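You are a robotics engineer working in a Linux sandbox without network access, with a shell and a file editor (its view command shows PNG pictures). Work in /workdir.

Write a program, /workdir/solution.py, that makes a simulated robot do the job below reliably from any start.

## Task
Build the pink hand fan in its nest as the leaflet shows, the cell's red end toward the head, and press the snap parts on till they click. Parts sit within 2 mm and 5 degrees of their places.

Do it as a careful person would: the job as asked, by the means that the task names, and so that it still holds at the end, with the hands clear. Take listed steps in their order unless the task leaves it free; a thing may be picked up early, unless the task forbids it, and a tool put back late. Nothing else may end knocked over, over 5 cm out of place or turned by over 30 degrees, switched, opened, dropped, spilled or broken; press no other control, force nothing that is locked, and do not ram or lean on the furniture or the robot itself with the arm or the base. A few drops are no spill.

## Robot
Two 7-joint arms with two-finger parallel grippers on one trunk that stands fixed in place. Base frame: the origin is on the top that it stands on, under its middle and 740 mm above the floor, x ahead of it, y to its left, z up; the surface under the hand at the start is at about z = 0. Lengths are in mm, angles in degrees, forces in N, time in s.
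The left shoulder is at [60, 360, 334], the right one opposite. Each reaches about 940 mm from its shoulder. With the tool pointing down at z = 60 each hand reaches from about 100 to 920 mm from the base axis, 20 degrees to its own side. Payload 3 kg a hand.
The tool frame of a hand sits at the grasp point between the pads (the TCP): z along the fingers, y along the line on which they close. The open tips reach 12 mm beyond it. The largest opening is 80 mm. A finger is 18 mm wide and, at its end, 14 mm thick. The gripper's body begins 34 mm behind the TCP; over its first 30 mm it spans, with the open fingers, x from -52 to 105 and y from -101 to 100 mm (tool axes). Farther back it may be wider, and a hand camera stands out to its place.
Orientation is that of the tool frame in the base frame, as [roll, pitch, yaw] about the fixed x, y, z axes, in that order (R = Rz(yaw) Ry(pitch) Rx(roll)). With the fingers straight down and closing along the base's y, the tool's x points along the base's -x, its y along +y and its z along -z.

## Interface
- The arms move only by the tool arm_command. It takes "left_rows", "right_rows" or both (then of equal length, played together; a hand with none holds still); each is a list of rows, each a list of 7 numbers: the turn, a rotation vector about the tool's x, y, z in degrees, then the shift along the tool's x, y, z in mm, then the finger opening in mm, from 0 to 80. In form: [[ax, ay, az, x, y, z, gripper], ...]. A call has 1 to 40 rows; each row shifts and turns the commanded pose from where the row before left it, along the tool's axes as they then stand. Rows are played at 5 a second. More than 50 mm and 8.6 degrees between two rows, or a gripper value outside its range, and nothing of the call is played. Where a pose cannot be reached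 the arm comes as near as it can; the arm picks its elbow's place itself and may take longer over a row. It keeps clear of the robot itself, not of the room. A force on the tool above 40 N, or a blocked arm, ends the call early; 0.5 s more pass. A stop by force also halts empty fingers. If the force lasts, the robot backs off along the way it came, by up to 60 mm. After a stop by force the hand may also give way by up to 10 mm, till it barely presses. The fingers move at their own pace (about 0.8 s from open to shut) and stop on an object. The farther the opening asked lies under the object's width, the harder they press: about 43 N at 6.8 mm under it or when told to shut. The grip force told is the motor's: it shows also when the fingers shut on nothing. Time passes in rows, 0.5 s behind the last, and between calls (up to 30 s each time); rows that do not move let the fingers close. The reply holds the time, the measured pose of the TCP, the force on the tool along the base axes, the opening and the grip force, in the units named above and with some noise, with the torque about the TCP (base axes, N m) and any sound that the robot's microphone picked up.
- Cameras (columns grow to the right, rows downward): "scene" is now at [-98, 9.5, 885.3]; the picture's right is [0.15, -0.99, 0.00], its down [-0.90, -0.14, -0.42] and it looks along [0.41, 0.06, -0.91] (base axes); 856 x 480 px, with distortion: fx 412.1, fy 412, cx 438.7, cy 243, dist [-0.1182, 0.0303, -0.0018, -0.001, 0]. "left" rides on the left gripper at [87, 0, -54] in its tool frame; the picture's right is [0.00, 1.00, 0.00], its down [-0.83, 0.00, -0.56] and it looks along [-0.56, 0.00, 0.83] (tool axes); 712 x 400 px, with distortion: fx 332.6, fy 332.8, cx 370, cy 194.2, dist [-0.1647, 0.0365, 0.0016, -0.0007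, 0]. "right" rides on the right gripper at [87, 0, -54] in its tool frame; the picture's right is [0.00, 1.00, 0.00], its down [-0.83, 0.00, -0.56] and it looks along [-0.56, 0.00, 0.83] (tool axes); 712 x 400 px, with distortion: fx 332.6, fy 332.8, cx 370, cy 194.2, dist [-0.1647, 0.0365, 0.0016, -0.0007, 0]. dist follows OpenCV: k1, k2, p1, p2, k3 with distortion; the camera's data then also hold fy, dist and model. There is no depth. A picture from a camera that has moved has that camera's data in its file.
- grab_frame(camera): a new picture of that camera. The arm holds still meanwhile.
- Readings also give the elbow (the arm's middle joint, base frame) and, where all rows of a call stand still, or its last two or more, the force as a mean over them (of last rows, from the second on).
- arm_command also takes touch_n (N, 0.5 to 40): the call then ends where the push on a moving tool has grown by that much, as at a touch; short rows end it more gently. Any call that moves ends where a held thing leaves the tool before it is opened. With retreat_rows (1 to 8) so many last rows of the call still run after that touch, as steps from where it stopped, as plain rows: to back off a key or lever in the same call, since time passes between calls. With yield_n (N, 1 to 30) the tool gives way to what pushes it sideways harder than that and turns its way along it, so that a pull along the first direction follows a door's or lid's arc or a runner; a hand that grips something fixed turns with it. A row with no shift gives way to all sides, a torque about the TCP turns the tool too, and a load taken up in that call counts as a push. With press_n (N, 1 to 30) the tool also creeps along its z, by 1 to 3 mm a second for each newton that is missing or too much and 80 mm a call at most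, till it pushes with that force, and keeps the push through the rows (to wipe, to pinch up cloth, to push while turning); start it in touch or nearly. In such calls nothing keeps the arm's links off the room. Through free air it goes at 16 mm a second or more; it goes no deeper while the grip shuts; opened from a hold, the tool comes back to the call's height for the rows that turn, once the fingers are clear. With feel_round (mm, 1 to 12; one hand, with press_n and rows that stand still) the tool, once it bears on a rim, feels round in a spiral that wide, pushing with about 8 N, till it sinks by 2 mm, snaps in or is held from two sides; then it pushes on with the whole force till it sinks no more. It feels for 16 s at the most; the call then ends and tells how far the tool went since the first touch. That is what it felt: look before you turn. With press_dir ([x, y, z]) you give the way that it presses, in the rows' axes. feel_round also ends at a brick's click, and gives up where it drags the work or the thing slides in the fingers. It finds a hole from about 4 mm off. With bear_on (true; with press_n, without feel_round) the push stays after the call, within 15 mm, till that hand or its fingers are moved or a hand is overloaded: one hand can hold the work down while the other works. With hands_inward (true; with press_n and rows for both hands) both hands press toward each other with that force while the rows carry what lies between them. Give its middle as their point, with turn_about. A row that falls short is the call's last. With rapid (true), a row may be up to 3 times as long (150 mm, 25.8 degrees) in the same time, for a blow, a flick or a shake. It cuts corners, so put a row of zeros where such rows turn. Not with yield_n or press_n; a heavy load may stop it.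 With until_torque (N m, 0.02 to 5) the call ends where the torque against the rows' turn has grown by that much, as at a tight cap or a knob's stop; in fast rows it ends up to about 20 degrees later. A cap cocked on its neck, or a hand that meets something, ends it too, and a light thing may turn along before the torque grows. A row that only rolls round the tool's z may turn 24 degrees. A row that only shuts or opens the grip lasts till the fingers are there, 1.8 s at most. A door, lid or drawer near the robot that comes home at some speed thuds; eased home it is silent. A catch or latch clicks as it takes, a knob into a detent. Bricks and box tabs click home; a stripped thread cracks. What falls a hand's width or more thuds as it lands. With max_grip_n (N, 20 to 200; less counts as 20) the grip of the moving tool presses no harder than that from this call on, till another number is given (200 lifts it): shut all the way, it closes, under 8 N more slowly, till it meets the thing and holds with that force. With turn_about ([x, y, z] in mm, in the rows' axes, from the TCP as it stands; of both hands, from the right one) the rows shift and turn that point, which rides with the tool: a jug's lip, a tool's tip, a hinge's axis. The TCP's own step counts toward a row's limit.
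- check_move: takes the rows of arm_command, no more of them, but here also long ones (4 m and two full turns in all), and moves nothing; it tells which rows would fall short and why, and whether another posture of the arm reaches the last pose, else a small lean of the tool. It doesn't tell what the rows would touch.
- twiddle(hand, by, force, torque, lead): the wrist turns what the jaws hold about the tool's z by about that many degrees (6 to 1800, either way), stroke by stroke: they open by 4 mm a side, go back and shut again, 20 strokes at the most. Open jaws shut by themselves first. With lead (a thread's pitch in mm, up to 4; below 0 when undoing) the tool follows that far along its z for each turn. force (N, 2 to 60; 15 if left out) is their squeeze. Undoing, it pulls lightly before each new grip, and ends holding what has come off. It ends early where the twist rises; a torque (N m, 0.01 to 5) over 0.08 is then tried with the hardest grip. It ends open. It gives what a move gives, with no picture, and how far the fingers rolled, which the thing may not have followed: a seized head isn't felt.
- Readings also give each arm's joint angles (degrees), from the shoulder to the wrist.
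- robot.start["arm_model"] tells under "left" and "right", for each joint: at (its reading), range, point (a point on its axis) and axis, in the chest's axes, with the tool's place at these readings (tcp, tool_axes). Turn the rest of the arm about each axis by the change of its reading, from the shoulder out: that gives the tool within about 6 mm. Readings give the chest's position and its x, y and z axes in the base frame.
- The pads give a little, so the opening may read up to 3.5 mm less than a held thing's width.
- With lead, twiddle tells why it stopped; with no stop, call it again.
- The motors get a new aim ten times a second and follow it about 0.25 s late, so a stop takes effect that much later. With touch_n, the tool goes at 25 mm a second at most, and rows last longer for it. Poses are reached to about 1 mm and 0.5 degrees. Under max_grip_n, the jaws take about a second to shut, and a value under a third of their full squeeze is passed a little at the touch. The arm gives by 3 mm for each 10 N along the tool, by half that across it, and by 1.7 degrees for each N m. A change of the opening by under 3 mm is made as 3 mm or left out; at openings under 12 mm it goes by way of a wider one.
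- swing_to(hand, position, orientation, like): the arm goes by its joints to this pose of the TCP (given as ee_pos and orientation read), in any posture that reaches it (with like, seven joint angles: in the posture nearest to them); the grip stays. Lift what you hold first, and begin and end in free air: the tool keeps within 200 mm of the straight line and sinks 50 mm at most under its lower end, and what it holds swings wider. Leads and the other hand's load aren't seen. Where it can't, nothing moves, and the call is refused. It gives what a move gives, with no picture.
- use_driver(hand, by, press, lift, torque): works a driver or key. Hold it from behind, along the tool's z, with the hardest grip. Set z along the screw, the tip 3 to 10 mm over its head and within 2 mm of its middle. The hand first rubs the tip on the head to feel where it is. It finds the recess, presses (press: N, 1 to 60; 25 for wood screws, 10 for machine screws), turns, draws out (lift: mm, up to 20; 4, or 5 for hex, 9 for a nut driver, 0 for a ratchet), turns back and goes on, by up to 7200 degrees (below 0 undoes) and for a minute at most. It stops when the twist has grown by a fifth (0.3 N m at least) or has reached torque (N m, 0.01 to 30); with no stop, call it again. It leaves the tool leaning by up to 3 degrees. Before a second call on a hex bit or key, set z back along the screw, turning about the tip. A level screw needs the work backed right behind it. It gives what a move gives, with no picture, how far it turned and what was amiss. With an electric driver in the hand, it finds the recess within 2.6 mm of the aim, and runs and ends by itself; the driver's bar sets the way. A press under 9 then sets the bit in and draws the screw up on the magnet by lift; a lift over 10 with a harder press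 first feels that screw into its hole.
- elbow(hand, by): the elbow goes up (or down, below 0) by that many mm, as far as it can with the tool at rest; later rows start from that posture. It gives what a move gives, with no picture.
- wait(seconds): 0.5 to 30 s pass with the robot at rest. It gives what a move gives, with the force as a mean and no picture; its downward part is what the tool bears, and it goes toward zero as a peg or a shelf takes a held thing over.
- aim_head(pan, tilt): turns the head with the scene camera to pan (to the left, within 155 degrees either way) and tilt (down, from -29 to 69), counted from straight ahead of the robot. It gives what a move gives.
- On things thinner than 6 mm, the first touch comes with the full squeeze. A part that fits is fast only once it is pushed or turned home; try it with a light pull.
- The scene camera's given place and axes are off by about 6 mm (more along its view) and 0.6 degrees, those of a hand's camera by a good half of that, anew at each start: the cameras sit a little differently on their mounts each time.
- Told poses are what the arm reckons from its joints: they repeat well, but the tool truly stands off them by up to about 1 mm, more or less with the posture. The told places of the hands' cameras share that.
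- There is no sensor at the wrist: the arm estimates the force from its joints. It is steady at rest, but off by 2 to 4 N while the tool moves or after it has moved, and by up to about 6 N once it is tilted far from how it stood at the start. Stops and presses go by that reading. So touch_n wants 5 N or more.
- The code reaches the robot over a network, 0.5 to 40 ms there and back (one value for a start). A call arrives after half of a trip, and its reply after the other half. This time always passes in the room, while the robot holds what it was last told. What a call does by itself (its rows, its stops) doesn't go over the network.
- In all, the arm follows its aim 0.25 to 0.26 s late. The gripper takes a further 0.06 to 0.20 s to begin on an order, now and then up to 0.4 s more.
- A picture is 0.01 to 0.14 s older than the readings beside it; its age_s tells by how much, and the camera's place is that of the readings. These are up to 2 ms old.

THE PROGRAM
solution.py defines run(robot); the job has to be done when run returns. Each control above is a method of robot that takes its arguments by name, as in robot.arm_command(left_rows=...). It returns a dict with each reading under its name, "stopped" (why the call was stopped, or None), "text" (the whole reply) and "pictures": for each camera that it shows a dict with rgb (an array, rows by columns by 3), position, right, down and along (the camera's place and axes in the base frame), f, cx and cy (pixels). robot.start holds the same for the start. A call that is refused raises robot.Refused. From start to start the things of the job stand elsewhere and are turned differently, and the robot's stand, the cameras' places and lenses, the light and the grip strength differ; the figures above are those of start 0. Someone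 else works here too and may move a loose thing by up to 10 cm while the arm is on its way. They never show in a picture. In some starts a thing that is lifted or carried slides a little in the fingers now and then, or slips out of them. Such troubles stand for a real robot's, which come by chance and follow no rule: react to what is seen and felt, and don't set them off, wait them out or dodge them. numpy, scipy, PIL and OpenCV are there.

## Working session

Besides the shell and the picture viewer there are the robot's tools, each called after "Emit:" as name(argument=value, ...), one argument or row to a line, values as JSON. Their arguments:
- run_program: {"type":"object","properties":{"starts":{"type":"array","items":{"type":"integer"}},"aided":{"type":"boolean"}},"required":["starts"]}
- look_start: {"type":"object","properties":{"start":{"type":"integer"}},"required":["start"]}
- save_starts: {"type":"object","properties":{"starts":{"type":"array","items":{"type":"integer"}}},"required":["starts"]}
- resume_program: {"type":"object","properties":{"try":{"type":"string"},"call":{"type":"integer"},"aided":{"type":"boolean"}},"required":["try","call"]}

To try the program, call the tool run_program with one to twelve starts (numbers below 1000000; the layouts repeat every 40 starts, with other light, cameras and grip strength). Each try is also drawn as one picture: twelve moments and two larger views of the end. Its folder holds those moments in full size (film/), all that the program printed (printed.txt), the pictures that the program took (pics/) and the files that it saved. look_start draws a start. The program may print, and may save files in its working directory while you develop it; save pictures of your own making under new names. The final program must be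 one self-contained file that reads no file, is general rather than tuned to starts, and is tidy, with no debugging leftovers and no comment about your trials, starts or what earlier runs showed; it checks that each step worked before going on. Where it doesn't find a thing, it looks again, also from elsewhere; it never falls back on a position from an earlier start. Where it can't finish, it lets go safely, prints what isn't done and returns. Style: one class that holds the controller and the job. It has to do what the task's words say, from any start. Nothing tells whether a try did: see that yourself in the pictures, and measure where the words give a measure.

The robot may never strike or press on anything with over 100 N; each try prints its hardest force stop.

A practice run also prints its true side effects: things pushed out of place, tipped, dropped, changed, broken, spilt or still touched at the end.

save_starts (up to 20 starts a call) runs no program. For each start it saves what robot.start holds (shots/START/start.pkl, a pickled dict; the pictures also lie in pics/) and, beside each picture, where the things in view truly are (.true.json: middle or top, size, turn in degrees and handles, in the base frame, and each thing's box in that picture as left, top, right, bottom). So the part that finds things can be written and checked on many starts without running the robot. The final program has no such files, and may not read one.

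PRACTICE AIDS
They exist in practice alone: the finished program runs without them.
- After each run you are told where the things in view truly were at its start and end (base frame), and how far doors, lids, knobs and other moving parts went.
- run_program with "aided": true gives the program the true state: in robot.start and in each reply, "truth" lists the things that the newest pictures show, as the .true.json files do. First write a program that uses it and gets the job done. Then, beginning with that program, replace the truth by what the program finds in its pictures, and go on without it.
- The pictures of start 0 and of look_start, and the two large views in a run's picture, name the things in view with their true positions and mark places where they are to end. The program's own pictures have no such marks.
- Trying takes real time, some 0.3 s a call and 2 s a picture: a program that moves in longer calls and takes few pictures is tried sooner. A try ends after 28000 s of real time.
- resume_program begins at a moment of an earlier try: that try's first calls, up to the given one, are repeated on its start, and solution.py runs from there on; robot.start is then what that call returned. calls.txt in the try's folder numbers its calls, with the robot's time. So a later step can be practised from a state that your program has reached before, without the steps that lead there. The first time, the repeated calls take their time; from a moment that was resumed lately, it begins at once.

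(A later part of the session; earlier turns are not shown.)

```bash
cd /workdir; sed -n 192,228p dev/src/80_job.py; cat dev/src/60_class.py
```

```text
                self.held.firm, self.held.pose = False, shift(z=8) @ self.held.pose
        return self.held is not None

    def reach(self, grip):
        """Feels its way down to a grip and tells whether the hand got there."""
        if all(self.glide(grip.side, grip.tool @ shift(z=-rise), 5, touch_n=8) for rise in (32, 6)):
            self.glide(grip.side, grip.tool, 2, touch_n=8)
        return norm(self.tool(grip.side)[:3, 3] - grip.tool[:3, 3]) < 3

    def pinch(self, name, grip):
        """Shuts the fingers on a part and tells whether it is between them."""
        self.set_fingers(grip.side, 0)
        in_hand = inv(self.tool(grip.side)) @ grip.part
        in_hand[1, 3] -= placed(in_hand, placed(inv(grip.part) @ grip.tool, (0, 0, TIP)))[1]
        self.held = SimpleNamespace(side=grip.side, name=name, pose=in_hand, width=grip.width, rest=grip.rest,
                                    firm=True)
        if self.holds() and not self.held.firm:
            self.note_slip()
        return self.holds()

    def take(self, name, grip):
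        """Grips and lifts a part, or only shifts it where the grip is meant for that. Tells whether it is held."""
        side = grip.side
        if not (self.reach(grip) and (grip.sweep or self.pinch(name, grip))):
            self.set_fingers(side, grip.opening)
            self.barred.append((side, grip.tool))
        elif grip.sweep:
            openings = np.arange(grip.width + 4, grip.opening, 4.0)[::-1]
            self.call("arm_command", **{side + "_rows": [[0] * 6 + [opening] for opening in openings.tolist()]})
            self.set_fingers(side, grip.width + 15)
            self.places[name] = grip.part
        elif grip.drawn is not None:
            self.glide(side, grip.drawn, 3, touch_n=8)
            self.note_loose()
            self.set_fingers(side, grip.opening)
        else:
            del self.places[name]

# ---------------------------------------------------------------- the controller and the job

class FanBuilder:
    """Drives the two arms and builds the fan."""

    def __init__(self, robot):
        self.robot = robot
        self.state = dict(robot.start)
        self.opening = {side: 80.0 for side in SIDES}
        self.aim = {}               # where a hand is commanded to be, as far as that is known
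        self.trail = {side: [] for side in SIDES}   # postures that each arm has swung from
        self.shunned = {side: [] for side in SIDES}  # postures that an arm did not get to
        self.bumps = 0
        self.mount = {side: inv(self.tool(side)) @ told_pose(robot.start["pictures"][side]) for side in SIDES}
        self.mount["scene"] = np.eye(4)
        self.gains = {camera: np.ones(3) for camera in self.mount}
        self.nest = None            # pose of the nest
        self.nest_for = {}          # pose of the nest as each arm with a calibrated camera reckons it
        self.fan = shift(z=PLATE)   # pose of the back shell in the nest
        self.room = ROBOT_BODY      # bodies that stay where they are
        self.leaflet = None
        self.flat = footprints()    # map cells on which nothing unknown stands
        self.clutter = None         # distance from each map cell to anything that is not known to be flat
        self.places = {}            # pose of each part that lies loose
        self.misled = []            # names and places that did not stand a closer look
        self.slipped = set()        # names of parts that have slipped from a hand
        self.built = []             # names of the parts that sit in the fan
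        self.barred = []            # sides and tool poses of grips that did not work
        self.clicked = False
        self.held = None            # side, name and pose in the tool of the part in a hand

    # ------------------------------------------------------------ readings and short moves

    def call(self, control, **arguments):
        reply = getattr(self.robot, control)(**arguments)
        self.state.update(reply)
        if control not in ("wait", "grab_frame"):
            self.aim = {}
        self.clicked |= any(word in str(reply.get("heard")) for word in ("snap", "click"))
        return reply

    def tool(self, side):
        rotation = Rotation.from_euler("xyz", self.state[side + "_orientation"], degrees=True)
        return pose_of(self.state[side + "_ee_pos"], rotation.as_matrix())

    def joints(self, side):
        return np.array(self.state[side + "_joint angles"], float)

    def force(self, side):
        return np.array(self.state[side + "_force"], float)

    def rows_to(self, side, goal, step):
        """Rows that lead straight to a goal, step mm at a time."""
        way = inv(self.aim.get(side, self.tool(side))) @ goal
        rotation = turn_vector(way)
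        count = int(np.clip(np.ceil(max(norm(way[:3, 3]) / step, norm(rotation) / 6)), 1, 38))
        return [[*(rotation / count).tolist(), *(way[:3, 3] @ nudge(np.r_[0, 0, 0, rotation * i / count])[:3, :3]
                                                 / count).tolist(), self.opening[side]] for i in range(count)]

    def glide(self, side, goal, step=20.0, **options):
        """Moves a hand in a straight line and tells whether it got there."""
        for _ in range(3):
            reply = self.call("arm_command", **{side + "_rows": self.rows_to(side, goal, step)}, **options)
            if options or "left the tool" not in str(reply["stopped"]):
                break
        miss = inv(goal) @ self.tool(side)
        if not reply["stopped"] and norm(miss[:3, 3]) < 2:
            self.aim[side] = goal @ nudge(0.35 * np.r_[miss[:3, 3], turn_vector(miss)])
        return not reply["stopped"] and norm(miss[:3, 3]) < 4

    def can_glide(self, side, goal):
        return "fall short" not in self.robot.check_move(**{side + "_rows": self.rows_to(side, goal, 20.0)})["text"]

    def set_fingers(self, side, opening):
        self.opening[side] = float(opening)
        return self.call("arm_command", **{side + "_rows": [[0, 0, 0, 0, 0, 0, self.opening[side]]]})

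    # ------------------------------------------------------------ long moves

    def tool_balls(self, side):
        """The hand, its fingers and what it holds, as balls in the tool frame."""
        if not self.held or self.held.side != side:
            return np.r_[HAND_BALLS, finger_balls(self.opening[side])]
        points = np.concatenate([np.r_[body.corners, body.edges[:, 0]] for body in MODELS[self.held.name]])
        points = placed(self.held.pose, points[np.unique((points / 10).round(), axis=0, return_index=True)[1]])
        fingers = finger_balls(self.state[side + "_grip_width"])
        return np.r_[HAND_BALLS, fingers, np.c_[points, np.full(len(points), 3.0)]]

    def obstacles(self, without=None):
        return self.room + self.known_bodies(without)

    def known_bodies(self, without=None):
        """The nest, the fan as far as it is built, and the loose things."""
        bodies = posed(self.nest, self.station(SOLIDS)) if self.nest is not None else []
        return bodies + [body for name, pose in self.places.items() if name != without
                         for body in posed(pose, MODELS[name])]

    def station(self, models):
        """The nest and what is built in it, in the nest's frame."""
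        return NEST + [body for name in self.built for body in posed(self.fan @ PARTS[name].seat, models[name])]

    def gaps(self, centres, radii, bodies):
        """The gap from each ball to the bodies and to what stands, unknown, on the table."""
        gap = clearance(centres, radii, bodies)
        if self.clutter is not None:
            row, column = map_cells(centres)
            gap = np.minimum(gap, np.hypot(self.clutter[row, column], np.maximum(centres[..., 2] - CLUTTER, 0)) - radii)
        return gap

    def posture_for(self, side, poses, bodies, in_tool):
        """The easiest clear posture for the first pose from which rows reach the others, and its cost."""
        found = postures(side, poses[0], 3)
        cost = strain(found) + 0.15 * np.abs(found - self.joints(side)).sum(1)
        for posture in self.shunned[side]:
            cost += 150 * (norm((found - posture)[:, :6], axis=1) < 20)
        for pose in poses[1:]:
            others = postures(side, pose, 3)
            if not len(found) or not len(others):
                return None, np.inf
            apart = cdist(found, others, w=(0.2, 1, 0.2, 1, 1, 1, 1))
            cost += np.where(apart.min(1) < 35, 0.5 * strain(others[apart.argmin(1)]), np.inf)
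        order = np.argsort(cost)[:40]
        centres, radii = arm_balls(side, found[order], in_tool)
        clear = (self.gaps(centres, radii, bodies) > 8) & (clearance(centres, radii, COLUMNS) > 3)
        clear = (clear & ((centres[..., 2] - radii > 50) | (radii < 60))).all(1)
        order = order[clear & np.isfinite(cost[order])]
        return (found[order[0]], cost[order[0]]) if len(order) else (None, np.inf)

    def swing_is_clear(self, side, start, goal, bodies, in_tool):
        """Whether the joints can go evenly from one posture to another without the arm meeting anything."""
        share = np.linspace(0, 1, 5 + int(np.abs(goal - start).max() / 2.5))[:, None]
        path = start + share * (goal - start)
        tcp, axes = link_frames(side, path)[7]
        if norm(tcp - tcp[0] - share * (tcp[-1] - tcp[0]), axis=1).max() > 170:
            return False
        if tcp[:, 2].min() < min(tcp[0, 2], tcp[-1, 2]) - 35 or (self.held and axes[:, 2, 2].max() > -0.5):
            return False
        centres, radii = arm_balls(side, path, in_tool)
        gap = np.minimum(self.gaps(centres, radii, bodies), centres[..., 2] - radii)
        near_ends = np.minimum(*(gap[end] + 0.1 * norm(tcp - tcp[end], axis=1)[:, None] for end in (0, -1))) - 3
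        return (gap > np.maximum(np.minimum(near_ends, 6), np.minimum(near_ends.min(1)[:, None], 18))).all()

    def route(self, side, goal, refused):
        """The quickest row of clear swings to a posture, or None."""
        start, bodies, in_tool = self.joints(side), self.obstacles() + COLUMNS, self.tool_balls(side)
        stations, trail = way_stations(side, start, goal), np.array([start, *self.trail[side][-12:]])
        stations = stations[self.gaps(*arm_balls(side, stations, in_tool), bodies).min(1) > 18]
        trail = trail[self.gaps(*arm_balls(side, trail, in_tool), bodies).min(1) > 6]
        nodes = np.array([start, goal, *stations, *trail])
        cost = 40 + cdist(nodes, nodes)
        if self.held:
            cost += 0.5 * link_frames(side, nodes)[7][0][:, 2]
        for first, second in refused:
            cost[np.ix_(norm(nodes - first, axis=1) < 8, norm(nodes - second, axis=1) < 8)] = np.inf
        checked = set()
        for _ in range(800):
            before = dijkstra(cost, indices=0, return_predecessors=True)[1]
            if before[1] < 0:
                break
            path = [1]
            while path[0]:
                path.insert(0, before[path[0]])
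            for leg in zip(path, path[1:]):
                if leg not in checked and not self.swing_is_clear(side, *nodes[list(leg)], bodies, in_tool):
                    cost[leg] = np.inf
                    break
                checked.add(leg)
            else:
                return nodes[path[1:]]
        return None

    def swing(self, side, goal):
        """Swings an arm to a posture, in shorter legs where the controller finds no way for a long one.

        Returns the last reply, or None where even a short leg is refused.
        """
        pose = tool_at(side, goal)
        angles = Rotation.from_matrix(pose[:3, :3]).as_euler("xyz", degrees=True)
        try:
            return self.call("swing_to", hand=side, position=pose[:3, 3].tolist(), orientation=angles.tolist(),
                             like=goal.tolist())
        except self.robot.Refused:
            start = self.joints(side)
        if norm(np.r_[goal[0] + goal[2] - start[0] - start[2], (goal - start)[[1, 3, 4, 5, 6]]]) < 20:
            return None
        reply = self.swing(side, (start + goal) / 2)
        moved = norm(self.joints(side) - start) > 3
        return reply if reply is None or reply["stopped"] else self.swing(side, goal) if moved else None

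    def travel(self, side, goal):
        """Takes an arm to a posture and tells whether it got there."""
        refused = []
        for _ in range(5):
            hopeless = sum(np.array_equal(station, goal) for _, station in refused) > 1
            path = None if hopeless else self.route(side, goal, refused)
            if path is None:
                self.shunned[side].append(goal)
                return False
            for station in path:
                self.trail[side].append(self.joints(side))
                reply = self.swing(side, station)
                if reply is None:
                    refused.append((self.joints(side), station))
                    self.shunned[side].append(station)
                    break
                if reply["stopped"]:
                    if "left the tool" not in reply["stopped"]:
                        self.shunned[side].append(station)
                        return self.back_off(side, reply["stopped"])
                    self.call("wait", seconds=1)
                    if self.held and not self.holds():
                        return False
                    break
            else:
                return True
        return False

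    def back_off(self, side, reason):
        """Takes a stopped arm back the way it came, and gives up the job when it has met something twice."""
        print(f"The {side} arm was stopped on its way: {reason}")
        self.bumps += "near the robot's body" not in reason
        self.swing(side, self.trail[side][-1])
        if self.bumps == 2:
            raise RuntimeError("the arms keep meeting something that the cameras did not show")
        return False

    def park(self, side):
        """Folds an arm up, out of the other's way and out of the scene camera's view."""
        return np.abs(self.joints(side) - PARKED).max() < 12 or self.travel(side, PARKED)

    def take_turn(self, side):
        """Parks the other arm."""
        if not self.park(SIDES[1 - SIDES.index(side)]):
            raise RuntimeError("an arm finds no way to its parking place")
        return True

    # ------------------------------------------------------------ pictures

    def snap(self, camera):
        """Takes a picture and returns it as a view."""
        if camera in SIDES:
            self.call("wait", seconds=0.5)
        return self.view_of(camera, self.call("grab_frame", camera=camera)["pictures"][camera])

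    def view_of(self, camera, picture):
        """A picture in even colours, with its camera's pose and lens and with the bodies that cover part of it."""
        rgb = (picture["rgb"] * self.gains[camera]).astype(np.float32)
        mat = rgb[::4, ::4][is_mat(rgb[::4, ::4])]
        if len(mat) > 500:
            rgb *= np.float32(PALETTE["mat"][0][1] / np.median(mat[:, 1]))
        carrier = self.tool(camera) if camera in SIDES else told_pose(picture)
        view = SimpleNamespace(camera=camera, pose=carrier @ self.mount[camera], rgb=rgb,
                               focal=np.array([picture["f"], picture["fy"]]), dist=picture["dist"],
                               centre=np.array([picture["cx"], picture["cy"]]), covers=[])
        if camera in SIDES:
            view.covers = posed(inv(self.mount[camera]), finger_bodies(self.state[camera + "_grip_width"]))
        return view
```

```bash
cd /workdir; cat dev/hooks.py; cat dev/src/40_parts.py | sed -n 1,140p
```

```text
import pickle,time,traceback
np.set_printoptions(suppress=True,linewidth=200,precision=2)
def six(T): return np.r_[T[:3,3],turn_vector(T)]
TN={'fan back shell':'back shell','small fan motor':'motor','motor clamp ring':'clamp ring','six-bladed rotor':'rotor','front guard':'front guard','guard badge':'badge','rechargeable cell':'cell','switch board':'switch board','handle shell':'handle shell','push button':'push button','hand fan leaflet':'leaflet','cell rest':'cell rest'}
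import builtins
LOG=open('log.txt','w')
def print(*a,**k):
    builtins.print(*a,file=LOG,flush=True)
    if str(a[0]).startswith('Stopped'): builtins.print(traceback.format_exc(),file=LOG,flush=True)
    if str(a[0]).startswith(('The fan','Stopped','real')): builtins.print(*a)
FOLLOW=[]; follow0=follow
def follow(*a):
    r=follow0(*a); FOLLOW.append(r.max()); return r
class Dev(FanBuilder):
    def __init__(s,robot):
        super().__init__(robot); s.shots=[]; s.truth={}; s.note(robot.start); s.tag=''; s.n=0; s.pressing=False; s.log=None
    def note(s,r):
        for t in r.get('truth') or []: s.truth[TN.get(t['name'],t['name'])]=t
    def call(s,c,**a):
        try: r=super().call(c,**a)
        except s.robot.Refused as e:
            print('  REFUSED',c,a.get('hand'),np.round(a.get('position',0)),np.round(s.joints(a['hand'])).astype(int).tolist() if 'hand' in a else '',np.round(a.get('like',0)).astype(int).tolist(),str(e)[:30]); raise
        s.note(r); s.n+=1
        if c=='swing_to' and (r['stopped'] or np.abs(s.joints(a['hand'])-a['like']).max()>8): print('  swing',a['hand'],np.round(a['position']),np.round(a['like']),np.round(s.joints(a['hand'])-a['like']),r['stopped'])
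        if s.pressing and c=='arm_command': side=[k for k in SIDES if k+'_rows' in a][0]; s.plog.append('%.1f/%.0f'%((s.tool(side)-s.goal)[2,3],s.force(side)[2]))
        if r.get('heard') and not s.pressing: print('  HEARD',r['heard'],s.n)
        if r.get('stopped') and 'as much as was asked' not in r['stopped']: print('  STOP',s.n,c,r['stopped'][:200])
        if 'feel_round' in a: print('  FEEL',r['stopped'])
        return r
    def snap(s,cam):
        v=super().snap(cam); d=dict(vars(v)); d['rgb']=np.clip(v.rgb,0,255).astype('u1'); d['tag']=s.tag; d['mount']=s.mount[cam]
        if cam in SIDES: d['tool']=s.tool(cam); d['w']=s.state[cam+'_grip_width']
        d.update(truth=dict(s.truth),nest=s.nest,fan=s.fan,built=list(s.built),places=dict(s.places),held=s.held and {k:v for k,v in vars(s.held).items() if k!='view'},time=s.state['time'],flat=np.packbits(s.flat),room=[solid(b.corners) for b in s.room],leaflet=s.leaflet,nest_for=dict(s.nest_for),joints={k:s.joints(k) for k in SIDES}); s.shots.append(d); return v
    def route(s,side,goal,refused):
        t=time.process_time(); p=super().route(side,goal,refused); t=time.process_time()-t
        if p is None or len(p)>2 or t>1: print('  route',side,np.round(tool_at(side,goal)[:3,3]),None if p is None else len(p),len(refused),round(t,1))
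        return p
    def calibrate(s,side):
        s.tag='nest'; super().calibrate(side); print('calib',side,six(s.mount[side]),six(s.nest_for[side])[[0,1,5]] if side in s.nest_for else None,s.gains[side],s.state['time'])
    def survey(s):
        s.tag='scene'; super().survey(); print('survey',s.n,' '.join(f'{n.split()[-1]}({p[0,3]:.0f},{p[1,3]:.0f})' for n,p in s.places.items()))
    def search(s,n):
        print(' search',n); r=super().search(n); print(' search ->',r); return r
    def install(s,n): print('=====',n,s.n,s.state['time']); super().install(n)
    def hover_over(s,n,f):
        s.tag='hover '+n; return super().hover_over(n,f)
    def choose_grip(s,n,f,leaning=True):
        t=time.process_time(); g=super().choose_grip(n,f,leaning)
        if not leaning: print(' handy?',n,np.round(s.places[n][:2,3]),round(yaw_of(s.places[n])),g and (g.side,round(g.cost),g.direct)); return g
        print(' grip',n,None if g is None else (g.side,round(g.cost),'direct' if g.direct else 'aside',g.opening,round(yaw_of(g.tool@DOWN)),round(tilt_of(g.tool@DOWN)),'drawn' if g.drawn is not None else '','blind' if g.blind else '',g.sweep or '',np.round(g.posture).astype(int).tolist()),round(time.process_time()-t,1)); return g
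    def fit_part(s,v,n,g):
        f=super().fit_part(v,n,g); print(' fit',n,six(f.pose)[:3],round(yaw_of(f.pose)),'tilt',round(tilt_of(f.pose)),round(f.share,2),f.count); return f
    def examine(s,v,n):
        r=super().examine(v,n)
        t=s.truth.get(n)
        if not r or n in s.slipped: print(' sure' if r else ' unsure',n,n in s.places and six(s.places[n])[:3],len(s.shots)-1,t and (t['centre'],t['tilt']))
        return r
    def note_slip(s):
        print(' SLIP',s.held.name,(s.tool(s.held.side)@s.held.pose)[:3,3].round(),s.n,len(s.shots)); super().note_slip()
    def reach(s,g):
        r=super().reach(g)
        if not r: print(' reach False',(s.tool(g.side)-g.tool)[:3,3],s.force(g.side),list(s.places))
        return r
    def fit_toppled(s,v,n,g):
        f=super().fit_toppled(v,n,g)
        if f: print(' toppled',n,six(f.pose)[:3],'tilt',round(tilt_of(f.pose)),round(f.share,2),f.count)
        return f
    def take(s,n,g):
        r=super().take(n,g); print(' take',r,s.n,s.state[g.side+'_grip_width'],s.state[g.side+'_finger_force']); return r
    def measure_grip(s,g,v):
        s.shots[-1]['tag']='gripped '+s.held.name; was=s.held.pose; super().measure_grip(g,v); print(' gripped',six(s.held.pose@inv(was))[[0,1,2,5]],s.rel())
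    def rel(s):
        t=s.truth.get(s.held.name)
        return t and ('TRUE',placed(inv(s.tool(s.held.side)),t['centre']).round(1).tolist(),t['tilt'],round(wrapped(t['yaw']+90-yaw_of(s.tool(s.held.side)@DOWN),180)))
    def glide(s,side,goal,step=20.0,**o):
        r=super().glide(side,goal,step,**o)
        if s.log is not None: s.log.append((s.tool(side)-goal)[:3,3].round(1).tolist())
        return r
    def follow_slide(s,v):
        r=super().follow_slide(v); print(' slide',r,six(s.held.pose@inv(s.held.gripped))[[0,2,4]],np.round(FOLLOW[-4:],2),s.rel()); return r
    def fit_fan(s,v):
        p=super().fit_fan(v); print(' fan',six(inv(s.nest_for[v.camera])@p@inv(s.fan))[[0,1,2,5]],six(s.fan)[[0,1,5]]); return p
    def lower(s,side,goal,*o):
        s.log=[]; h=super().lower(side,goal,*o); s.goal=goal; print(' lower',round(h,1),s.log[-3:],s.force(side),s.n); s.log=None; return h
    def press(s,side,limit,lowest,rest):
        n=s.n; s.plog=[]; s.pressing=True; super().press(side,limit,lowest,rest); s.pressing=False; print(' press',s.clicked,' '.join(s.plog),(s.tool(side)-s.goal)[:2,3])
    def insert(s):
        s.tag='over '+s.held.name; n=s.held.name; side=s.held.side; r=super().insert()
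        if r and n=='push button': s.tag='final'; s.snap(side)
        t=s.truth.get(n); print(' insert',r,t and (t['centre'],t['foot_top_z'],t['yaw'],t['tilt'])); return r
    def move_aside(s,n,**k): print('--- move aside',n,k); return super().move_aside(n,**k)
    def put_aside(s):
        n=s.held.name; s.tag='aside '+n; r=super().put_aside(); print(' aside',n,r,six(s.places[n])[[0,1,5]] if n in s.places else None); return r
def run(robot):
    x=Dev(robot); t=time.time()
    try: x.build()
    finally: pickle.dump(x.shots,open('shots.pkl','wb')); print('real',round(time.time()-t),'cpu',round(time.process_time()))

# ---------------------------------------------------------------- the nest and the parts

PLATE = 10.0        # top of the nest's plate
NEST = [prism(oblong(-188, 68, -68, 68), 0, PLATE, "pale", "top"),
        prism(oblong(-177, -168.6, -12, 12), PLATE, 17, "dark", "top bottom"),
        *(prism(oblong(-158, -140, y, y + 9.3), PLATE, 17, "dark", "top bottom") for y in (17.7, -27)),
        *(prism(sector(48.7, 57, a - 20, a + 20), PLATE, 17, "dark", "top bottom") for a in (0, 115, -115)),
        *(prism(circle(4, x, y), PLATE, 11, "dark", "top bottom") for x in (-178, 58) for y in (58, -58))]
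BLADE = np.array([(11.5, -5.9), (25.4, -11.6), (36.9, -11.5), (40.5, -4.6), (40.3, 8.7), (36.2, 13.4), (11.7, 3.5)])


def dot(outline, height, tint="dark"):
    """A flat mark or a hole in a top face."""
    return prism(outline, height, height + 0.02, tint, "top bottom")


# Each model has its origin at its underside and, where it has a direction, +x toward the fan's head.
MODELS = {
    "back shell": [prism(circle(48), 0, 14, "pink"), prism(circle(45.5), 14, 17.2, "pink", "top"),
                   prism(oblong(-168.2, -44, -17.1, 17.1), 0, 9.7, "pink", "top bottom"),
                   prism(oblong(-92.5, -89.6, -6, 6), 9.7, 18.7, "red", "top sides")],
    "motor": [prism(circle(12), 0, 13), prism(circle(11.7), 13, 14, "pale", "top crease"), dot(circle(9.75), 14),
              dot(circle(7.1), 14.02, "light"), prism(circle(3.55), 14.04, 18, "yellow"), prism(circle(1.5), 18, 25)],
    "clamp ring": [prism(circle(16.7), 0, 10, "black", "top crease"), dot(circle(7.75), 10)],
    "rotor": [prism(circle(12.5), 0, 14, "yellow", "top crease"),
              *(prism(BLADE, -0.5, 0.5, "yellow", "top bottom", shift(z=4.1, yaw=a) @ turn(0, 16.5))
                for a in range(38, 360, 60))],
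    "front guard": [prism(circle(48.1), 0.3, 23.1, "light", "top bottom sides crease"),
                    prism(circle(13.85), 24, 32, "pale", "top crease")],
    "badge": [prism(circle(17.2), 0, 10.2, "yellow", "top crease")],
    "cell": posed(shift(z=9) @ turn(1, 90), [prism(circle(9), -32.3, 22.3, "blue"), prism(circle(9), 22.3, 31.4, "red"),
                                             prism(circle(9), 31.4, 32.5, "blue", "face")]),
    "switch board": [prism(oblong(-20, 12, -12, 12), 0, 1.6, "green", "top bottom"),
                     prism(oblong(-6, 6, -6, 6), 1.6, 9.3, "black"), prism(circle(3), 9.3, 18.8, "light", "top sides"),
                     prism(oblong(-18, -12.4, -3, 3), 1.6, 2.6, "black", "top bottom"),
                     *(dot(circle(2, -15, y)[::2], 1.6) for y in (7.5, -7.5))],
    "handle shell": [prism(oblong(-59.3, 59.3, -17.1, 17.1), 0, 17.4, "pink"), dot(circle(4.5, 40.5), 17.4)],
    "push button": [prism(circle(7.5), 0.4, 8, "light", "bottom sides"), prism(circle(7.15), 8, 9, "light", "top")],
}


def middle_of(name, pose):
    return placed(pose, np.concatenate([body.corners for body in MODELS[name]]).mean(0))


def grounded(pose, model):
    """A pose, raised or lowered until the model rests on the mat."""
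    return shift(z=-min(placed(pose, body.corners)[:, 2].min() for body in model)) @ pose


def topples(model, *turns, mark=None, look=None, plain=1.0):
    """What is known of a part that lies on its side or upside down.

    model: the part as it looks from any side. turns: axes and angles of the ways in which it can rest.
    mark: an outline that only its top or only its underside has. look: its colours, where they are not its top's.
    plain: the share of its outline that stands out; the rest mirrors the mat.
    """
    rests = [grounded(turn(*way), model) for way in ((1, 0), *turns)]
    return SimpleNamespace(model=model, rests=rests, mark=mark, look=look, plain=plain)


def patch(colours, outline, bottom, top):
    return colours, np.array([[*corner, z] for z in (bottom, top) for corner in outline])


# The parts that can topple when they slip from a hand.
TOPPLES = {
    "motor": topples([prism(circle(12), 0, 14, "pale"), *MODELS["motor"][2:5],
                      prism(circle(1.5), 18, 25, "pale", "sides")], (1, 90), mark=MODELS["motor"][3],
                     look=[patch("white grey black brass", circle(10), 8, 18)], plain=0.75),
    "clamp ring": topples([prism(circle(16.9), 0, 10, "black")], (1, 90), mark=dot(circle(13.3), 0)),
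    "badge": topples([prism(circle(17.7), 0, 10, "yellow")], (1, 90), mark=dot(circle(14.3), 0)),
    "switch board": topples(MODELS["switch board"] + [dot(circle(2, -15, y)[::2], -0.02) for y in (7.5, -7.5)],
                            (1, 118), (1, -135), (0, 118), (0, -118), look=[patch("green", circle(9), 6, 12)]),
    "handle shell": topples(MODELS["handle shell"], (1, 90), (1, -90), (1, 180),
                            mark=dot(oblong(-57.6, 57.6, -15.2, 15.2), 0)),
    "push button": topples([prism(circle(7.5), 0.3, 8.6, "light")], (1, 90), mark=dot(circle(4.2), 0)),
}


def is_toppled(pose):
    return bool(tilt_of(pose) > 65)


# What each thing looks like: patches of colour, painted in turn. A patch without a colour may have any.
LOOKS = {
    "cell rest": [patch("grey white", oblong(-50, 50, -45, 45), 0, 5)],
    "back shell": [patch("pink red", oblong(-168, -44, -17, 17), 0, 11), patch("pink", circle(48), 0, 18),
                   patch("pink grey black", circle(41), 17, 18)],
    "motor": [patch("", circle(12), 0, 14), patch("grey black brass white", circle(11.5), 13, 14),
              patch("grey black brass", circle(10), 13, 14), patch("", circle(7), 14, 15),
              patch("brass gold yellow", circle(4), 14, 17)],
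    "clamp ring": [patch("black", circle(17), 0, 10), patch("mat black", circle(9), 9, 10)],
    "rotor": [("yellow gold brass", body.corners) for body in MODELS["rotor"]],
    "front guard": [patch("white grey", circle(48), 0, 23), patch("white grey black", circle(44), 22, 23),
                    patch("white", circle(14), 24, 32)],
    "badge": [patch("", circle(18), 0, 10), patch("gold brass", circle(17.5), 9, 10)],
    "cell": [("blue", MODELS["cell"][0].corners), ("red pink", MODELS["cell"][1].corners),
             *(("", placed(shift(x, 0, 9) @ turn(1, 90), level(circle(9), 0))) for x in (-32.3, 32.5))],
    "switch board": [patch("green", oblong(-20, 12, -12, 12), 0, 1.6),
                     patch("black green grey", oblong(-6, 6, -6, 6), 2, 9), patch("white grey", circle(2.5), 10, 19)],
    "handle shell": [patch("pink", oblong(-59.5, 59.5, -17, 17), 0, 17)],
    "push button": [patch("white grey black", circle(7.5), 0, 9), patch("white grey", circle(6), 8, 9)],
}
# After what turn a thing looks the same again, and in what steps it is sought.
TURNS = {"cell rest": (180, 10), "back shell": (360, 8), "rotor": (60, 10), "cell": (360, 15),
         "switch board": (360, 20), "handle shell": (180, 10)}


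def tent(margin):
    """The leaflet, with its origin under the middle of its lower edge."""
    return np.array([[x, y, z] for y in (-210 - margin, 210 + margin)
                     for x, z in ((-margin, 0), (193, 0), (92 - margin, 266 + margin), (104, 266 + margin))], float)


LOOKS["leaflet"] = [("", tent(0)), (" ".join(("white", "grey", "black", "pink", "gold", "brass", "yellow")),
                                    np.array([[x, y, z] for y in (-210, 210) for x, z in ((0, 0), (14, 40))], float))]
# The rest's saddles and ribs are entered for both ways in which its plate may lie.
CELL_REST = [prism(oblong(-50, 50, -45, 45), 0, 5, "pale", "top"),
             *(prism(oblong(x - 13, x + 13, y - half, y + half), 5, 18) for x in (25, -25)
               for y, half in ((23.5, 3.5), (0, 7), (-23.5, 3.5)))]


# The feet and shoulders of the arms, and the camera mast.
FOOT = np.r_[circle(72)[::6], [(4, 96), (4, -96), (-150, 72), (-150, -72)]]
ARM_BASE = [solid(np.r_[level(FOOT, 0), level(FOOT, 8), level(circle(58)[::5], 142),
                        level(oblong(-140, 0, -55, 55), 100)]),
            solid(np.r_[level(circle(58)[::5], 142), level(oblong(-55, 55, -130, 130), 290),
                        level(oblong(-55, 55, -130, 130), 395)])]
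ROBOT_BODY = [prism(circle(54), 0, 47), prism(oblong(-45, 45, -36, 36), 47, 87),
              prism(oblong(-130, 76, -28, 28), 87, 110), prism(circle(21), 0, 860, pose=shift(z=60) @ turn(1, -6.5)),
              *(body for side in SIDES for body in posed(shift(*SHOULDER[side][:2]), ARM_BASE))]
# The controller lets no hand but its fingers come inside these.
COLUMNS = [prism(circle(103, *SHOULDER[side][:2])[::4], 0, 400) for side in SIDES]

ANY, ACROSS, LENGTHWISE = range(0, 360, 20), (0, 180), (90, 270)


def hold(width, tips, top, x=0, yaws=ACROSS):
```

```bash
cd /workdir; grep -H GAUGE runs/070*/log.txt runs/071*/log.txt | cut -c1-220; sed -n 140,210p dev/src/40_parts.py; cat dev/src/00_head.py; cat dev/src/10_geom.py
```

```text
runs/070_start1018/log.txt:GAUGE pressed [-0.1 -0. ] [-1.  0.] 0.0 0 [24.0, 44.0] [354.0, -71.0, 20.0] 0 
runs/070_start1047/log.txt:GAUGE pressed [0.3 0.1] [1. 0.] 0.0 0 [24.0, 44.0] [353.0, -70.0, 20.0] 0 
runs/070_start1053/log.txt:GAUGE pressed [0.2 0.1] [0. 0.] 0.0 0 [24.0, 44.0] [354.0, 30.0, 20.0] 0 
runs/070_start202/log.txt:GAUGE pressed [0.1 0.2] [0. 0.] 1.0 0 [24.0, 44.0] [354.0, 30.0, 20.0] 0 
runs/070_start265/log.txt:GAUGE pressed [-0.1 -0.2] [-1.  0.] 0.0 0 [24.0, 44.0] [354.0, 30.0, 20.0] 0 
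runs/070_start273/log.txt:GAUGE pressed [-0.2 -0.4] [0. 0.] 0.0 0 [24.0, 44.0] [354.0, -71.0, 20.0] 0 
runs/070_start276/log.txt:GAUGE pressed [-0.1 -0.3] [ 0. -1.] 0.0 0 [24.0, 44.0] [354.0, -19.0, 20.0] 0 
runs/070_start282/log.txt:GAUGE pressed [0.3 0.6] [0. 1.] 0.0 0 [24.0, 44.0] [354.0, 30.0, 20.0] 0 
runs/070_start289/log.txt:GAUGE pressed [0.3 0.4] [0. 1.] 0.0 0 [24.0, 44.0] [354.0, 30.0, 20.0] 0 
runs/070_start290/log.txt:GAUGE pressed [ 0.1 -0.4] [0. 0.] 0.0 0 [24.0, 44.0] [303.0, 80.0, 20.0] 0 
runs/070_start294/log.txt:GAUGE pressed [0.3 0.1] [1. 1.] 0.0 0 [24.0, 44.0] [353.0, 30.0, 20.0] 0 
runs/070_start299/log.txt:GAUGE pressed [ 0.  -0.1] [0. 0.] 0.0 0 [24.0, 44.0] [354.0, 29.0, 20.0] 0 
runs/071_start300/log.txt:GAUGE pressed [ 0.3 -0.3] [ 1. -1.] 0.0 0 [24.0, 44.0] [303.0, -20.0, 20.0] 0 
runs/071_start301/log.txt:GAUGE pressed [ 0.2 -0.1] [0. 0.] 0.0 0 [24.0, 44.0] [354.0, 330.0, 20.0] 0 
runs/071_start302/log.txt:GAUGE pressed [-0.3 -0.1] [0. 0.] 0.0 0 [24.0, 44.0] [353.0, 31.0, 20.0] 0 
runs/071_start303/log.txt:GAUGE pressed [-0.3 -0.5] [-1.  0.] 0.0 0 [24.0, 44.0] [354.0, 80.0, 20.0] 0 
runs/071_start304/log.txt:GAUGE pressed [-0.3 -0.4] [-1.  0.] 0.0 0 [24.0, 44.0] [354.0, 129.0, 20.0] 0 
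runs/071_start305/log.txt:GAUGE pressed [-0.2 -0.3] [-1.  0.] -1.0 0 [24.0, 44.0] [354.0, 30.0, 20.0] 0 
runs/071_start306/log.txt:GAUGE pressed [ 0.2 -0. ] [1. 1.] 0.0 0 [24.0, 44.0] [353.0, -71.0, 20.0] 0 
runs/071_start308/log.txt:GAUGE pressed [0.2 0.1] [0. 1.] 0.0 0 [24.0, 44.0] [354.0, 29.0, 20.0] 0 
runs/071_start309/log.txt:GAUGE pressed [ 0.  -0.5] [0. 0.] -2.0 0 [24.0, 44.0] [353.0, 30.0, 20.0] 0 
runs/071_start310/log.txt:GAUGE pressed [-2.4  0.2] [-2.  1.] 0.0 1 [23.0, 44.0] [353.0, 130.0, 20.0] 0 WEDGED
runs/071_start310/log.txt:GAUGE     3.8 [[-1, 1, 0], [-1, 1, 0], [-1, 0, 2]]
runs/071_start310/log.txt:GAUGE lift [-2.2  0.4] [-1.  0.] 0.0 2 [23.0, 44.0] [353.0, 130.0, 20.0] 0 WEDGED
runs/071_start310/log.txt:GAUGE     4.1 [[4, 1, 9], [1, -2, 8], [3, -2, 6], [2, 2, 10], [1, 0, 12]]
runs/071_start310/log.txt:GAUGE lever+ [-0.3 -0. ] [0. 0.] 0.0 0 [24.0, 44.0] [352.0, 130.0, 20.0] 0 
runs/071_start311/log.txt:GAUGE pressed [ 0.1 -0.4] [0. 0.] 0.0 0 [24.0, 44.0] [354.0, 30.0, 20.0] 0 
def hold(width, tips, top, x=0, yaws=ACROSS):
    """A way to hold a part: the width between the pads, how low the fingertips go, how high the part is there,
    the place along the part and the yaws of the hand."""
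    return SimpleNamespace(width=width, tips=tips, top=top, x=x, yaws=yaws)


def part(seat, least, main, *spare, turns=(0,), snaps=0, thumb=(0, 0), rides=False, shy=0, gentle=False):
    """How a part is handled.

    seat: x and z of its place in the back shell. turns: the yaws at which it may go there.
    least: the lowest colour score worth a closer look. rides: whether it is apt to lie on other things.
    main: the hold that serves to fit it. spare: holds that only get it out of a tight spot.
    snaps: how far it stands proud of its seat before it clicks in, if it does.
    thumb: height of its top and the opening of the fingers that press on it.
    shy: how far from the fan's head it keeps while it comes down past it.
    gentle: whether it is let go without a push, which could wedge the switch board on its pegs.
    """
    return SimpleNamespace(seat=shift(seat[0], 0, seat[1]), least=least, main=main, spare=spare or [main], turns=turns,
                           round=len(turns) > 1, snaps=snaps, thumb=thumb, rides=rides, shy=shy, gentle=gentle)


# In the order of the leaflet.
PARTS = {
    "back shell": part((0, 0), 0.4, hold(34.3, 1.5, 9.7, -66),
                       *(hold(34.3, tips, 9.7, x) for tips in (1, 5.5) for x in (-66, -90, -115))),
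    "motor": part((0, 3), 0.5, hold(24, 6.8, 14, yaws=ANY), *(hold(24, tips, 14, yaws=ANY) for tips in (1, 5)),
                  turns=ANY),
    "clamp ring": part((0, 9), 0.52, hold(34, 1.5, 10, yaws=ANY), hold(34, 0.5, 10, yaws=ANY),
                       turns=ANY, snaps=1.5, thumb=(10, 14)),
    "rotor": part((0, 20), 0.55, hold(25, 8.3, 14, yaws=ANY), turns=range(0, 360, 60), snaps=1.5, thumb=(14, 0)),
    "front guard": part((0, 14), 0.53, hold(28, 24.8, 32, yaws=ANY), turns=ANY, snaps=1.5, thumb=(32, 0)),
    "badge": part((0, 38), 0.68, hold(36, 2, 10, yaws=ANY), hold(36, 0.5, 10, yaws=ANY),
                  turns=ANY, snaps=1.5, thumb=(10, 0)),
    "cell": part((-126.6, 4.6), 0.42, hold(18, 6.5, 13),
                 *(hold(18, tips, 13, x) for tips in (1.5, 6.5) for x in (0, 12, -12, 23, -23)),
                 *(hold(65, tips, 18, yaws=LENGTHWISE) for tips in (3, 11.5)), snaps=5.2, thumb=(18, 0), rides=True),
    "switch board": part((-68, 14), 0.3, hold(12, 3, 9.3), hold(12, 2.5, 9.3, yaws=range(0, 360, 90)),
                         hold(6, 10.5, 18.8, yaws=ANY), rides=True, gentle=True),
    "handle shell": part((-108.5, 10.2), 0.55, hold(34, 4, 17.4),
                         *(hold(34, tips, 17.4, x) for tips in (2, 11.5) for x in (0, 25, -25, 45, -45)),
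                         snaps=1.5, thumb=(17, 0), shy=2.5, gentle=True),
    "push button": part((-68, 28), 0.62, hold(15, 2, 9, yaws=ANY), hold(15, 0.3, 9, yaws=ANY),
                        turns=ACROSS, snaps=1.5, thumb=(9, 0)),
}
MODELS["cell rest"] = CELL_REST
# What fingers have to keep clear of: the back shell's head is a bowl.
SOLIDS = {**MODELS, "back shell": [prism(circle(48), 0, 4), *MODELS["back shell"][2:],
                                   *(prism(sector(46, 48, a, a + 45), 0, 17.2) for a in range(0, 360, 45))]}
HOVER = 50.0        # how far above a grip or a seat the hand stops to look


def main_grip(name, yaw):
    """The tool's pose, in a part's frame, for the hold that serves to fit it."""
    main = PARTS[name].main
    return shift(main.x, 0, main.tips, yaw) @ DOWN @ shift(z=-TIP)


def grip_at(tool, width, odd, plain=False, drawn=None, sweep=0, openings=None, rest=np.eye(4)):
    """A pose of the tool at a part of some width, and how odd a way to take it that is.

    plain: whether it is the hold that serves to fit the part. drawn: where the hand draws the part to and lets go.
    sweep: how far to one side of the part the hand stands, if it only sweeps it to its middle.
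    openings: how wide the fingers may be on the way down. rest: the part's pose over a spot where it is set down.
    """
    return SimpleNamespace(tool=tool, width=width, odd=odd, plain=plain, drawn=drawn, sweep=sweep, rest=rest,
                           openings=openings or [width + 15, width + 9])


def outward(point):
    """The level way from the axis of the nearer arm's base to a point."""
    return min(((point - SHOULDER[side]) * (1, 1, 0) for side in SIDES), key=norm)
"""Builds the pink hand fan in its nest.

The scene camera finds the nest and the parts by their colours, and each hand's camera is calibrated on the nest.
Part by part, in the leaflet's order, a hand then measures the part from close by, takes it, measures it again in
the fingers, lowers it into its seat by feel and, where it snaps, presses until the click is heard. A part that
has been moved, has slipped or lies awkwardly is sought again, set down on a free spot and taken anew.

Lengths are in mm, angles in degrees, forces in N. A pose is a 4 x 4 matrix.
"""
from contextlib import suppress
from itertools import chain, islice, product
from types import SimpleNamespace

import cv2
import numpy as np
from numpy.linalg import inv, norm
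from scipy.ndimage import gaussian_filter1d
from scipy.sparse.csgraph import dijkstra
from scipy.spatial import ConvexHull
from scipy.spatial.distance import cdist
from scipy.spatial.transform import Rotation


# ---------------------------------------------------------------- geometry

def spin(axis, angle):
    """Rotation matrices about the x (0), y (1) or z (2) axis for an array of angles."""
    angle = np.radians(angle)
    i, j = (axis + 1) % 3, (axis + 2) % 3
    matrix = np.zeros(np.shape(angle) + (3, 3))
    matrix[..., axis, axis] = 1
    matrix[..., i, i] = matrix[..., j, j] = np.cos(angle)
    matrix[..., j, i] = np.sin(angle)
    matrix[..., i, j] = -np.sin(angle)
    return matrix


def pose_of(position, rotation):
    pose = np.eye(4)
    pose[:3, :3], pose[:3, 3] = rotation, position
    return pose


def shift(x=0.0, y=0.0, z=0.0, yaw=0.0):
    return pose_of((x, y, z), spin(2, yaw))


def turn(axis, angle):
    return pose_of((0, 0, 0), spin(axis, angle))


def nudge(six):
    """The pose for a shift and a rotation vector."""
    return pose_of(six[:3], cv2.Rodrigues(np.radians(six[3:6]))[0])


def turn_vector(pose):
    return Rotation.from_matrix(pose[:3, :3]).as_rotvec(degrees=True)


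def placed(pose, points):
    return np.asarray(points, float) @ pose[:3, :3].T + pose[:3, 3]


def bearing(vector):
    return np.degrees(np.arctan2(vector[1], vector[0]))


def yaw_of(pose):
    return bearing(pose[:, 0])


def tilt_of(pose):
    return np.degrees(np.arccos(np.clip(pose[2, 2], -1, 1)))


def wrapped(angle, period=360):
    return (angle + period / 2) % period - period / 2


def unit(vectors):
    return vectors / norm(vectors, axis=-1, keepdims=True)


def circle(radius, x=0.0, y=0.0):
    angles = np.linspace(0, 2 * np.pi, max(16, int(12 + 1.5 * radius)), endpoint=False)
    return np.c_[x + radius * np.cos(angles), y + radius * np.sin(angles)]


def oblong(x0, x1, y0, y1):
    return np.array([[x0, y0], [x1, y0], [x1, y1], [x0, y1]], float)


def level(outline, height):
    return np.c_[outline, np.full(len(outline), height)]


def sector(inner, outer, start, end):
    angles = np.radians(np.linspace(start, end, 9))
    arc = np.c_[np.cos(angles), np.sin(angles)]
    return np.r_[outer * arc, inner * arc[::-1]]
```

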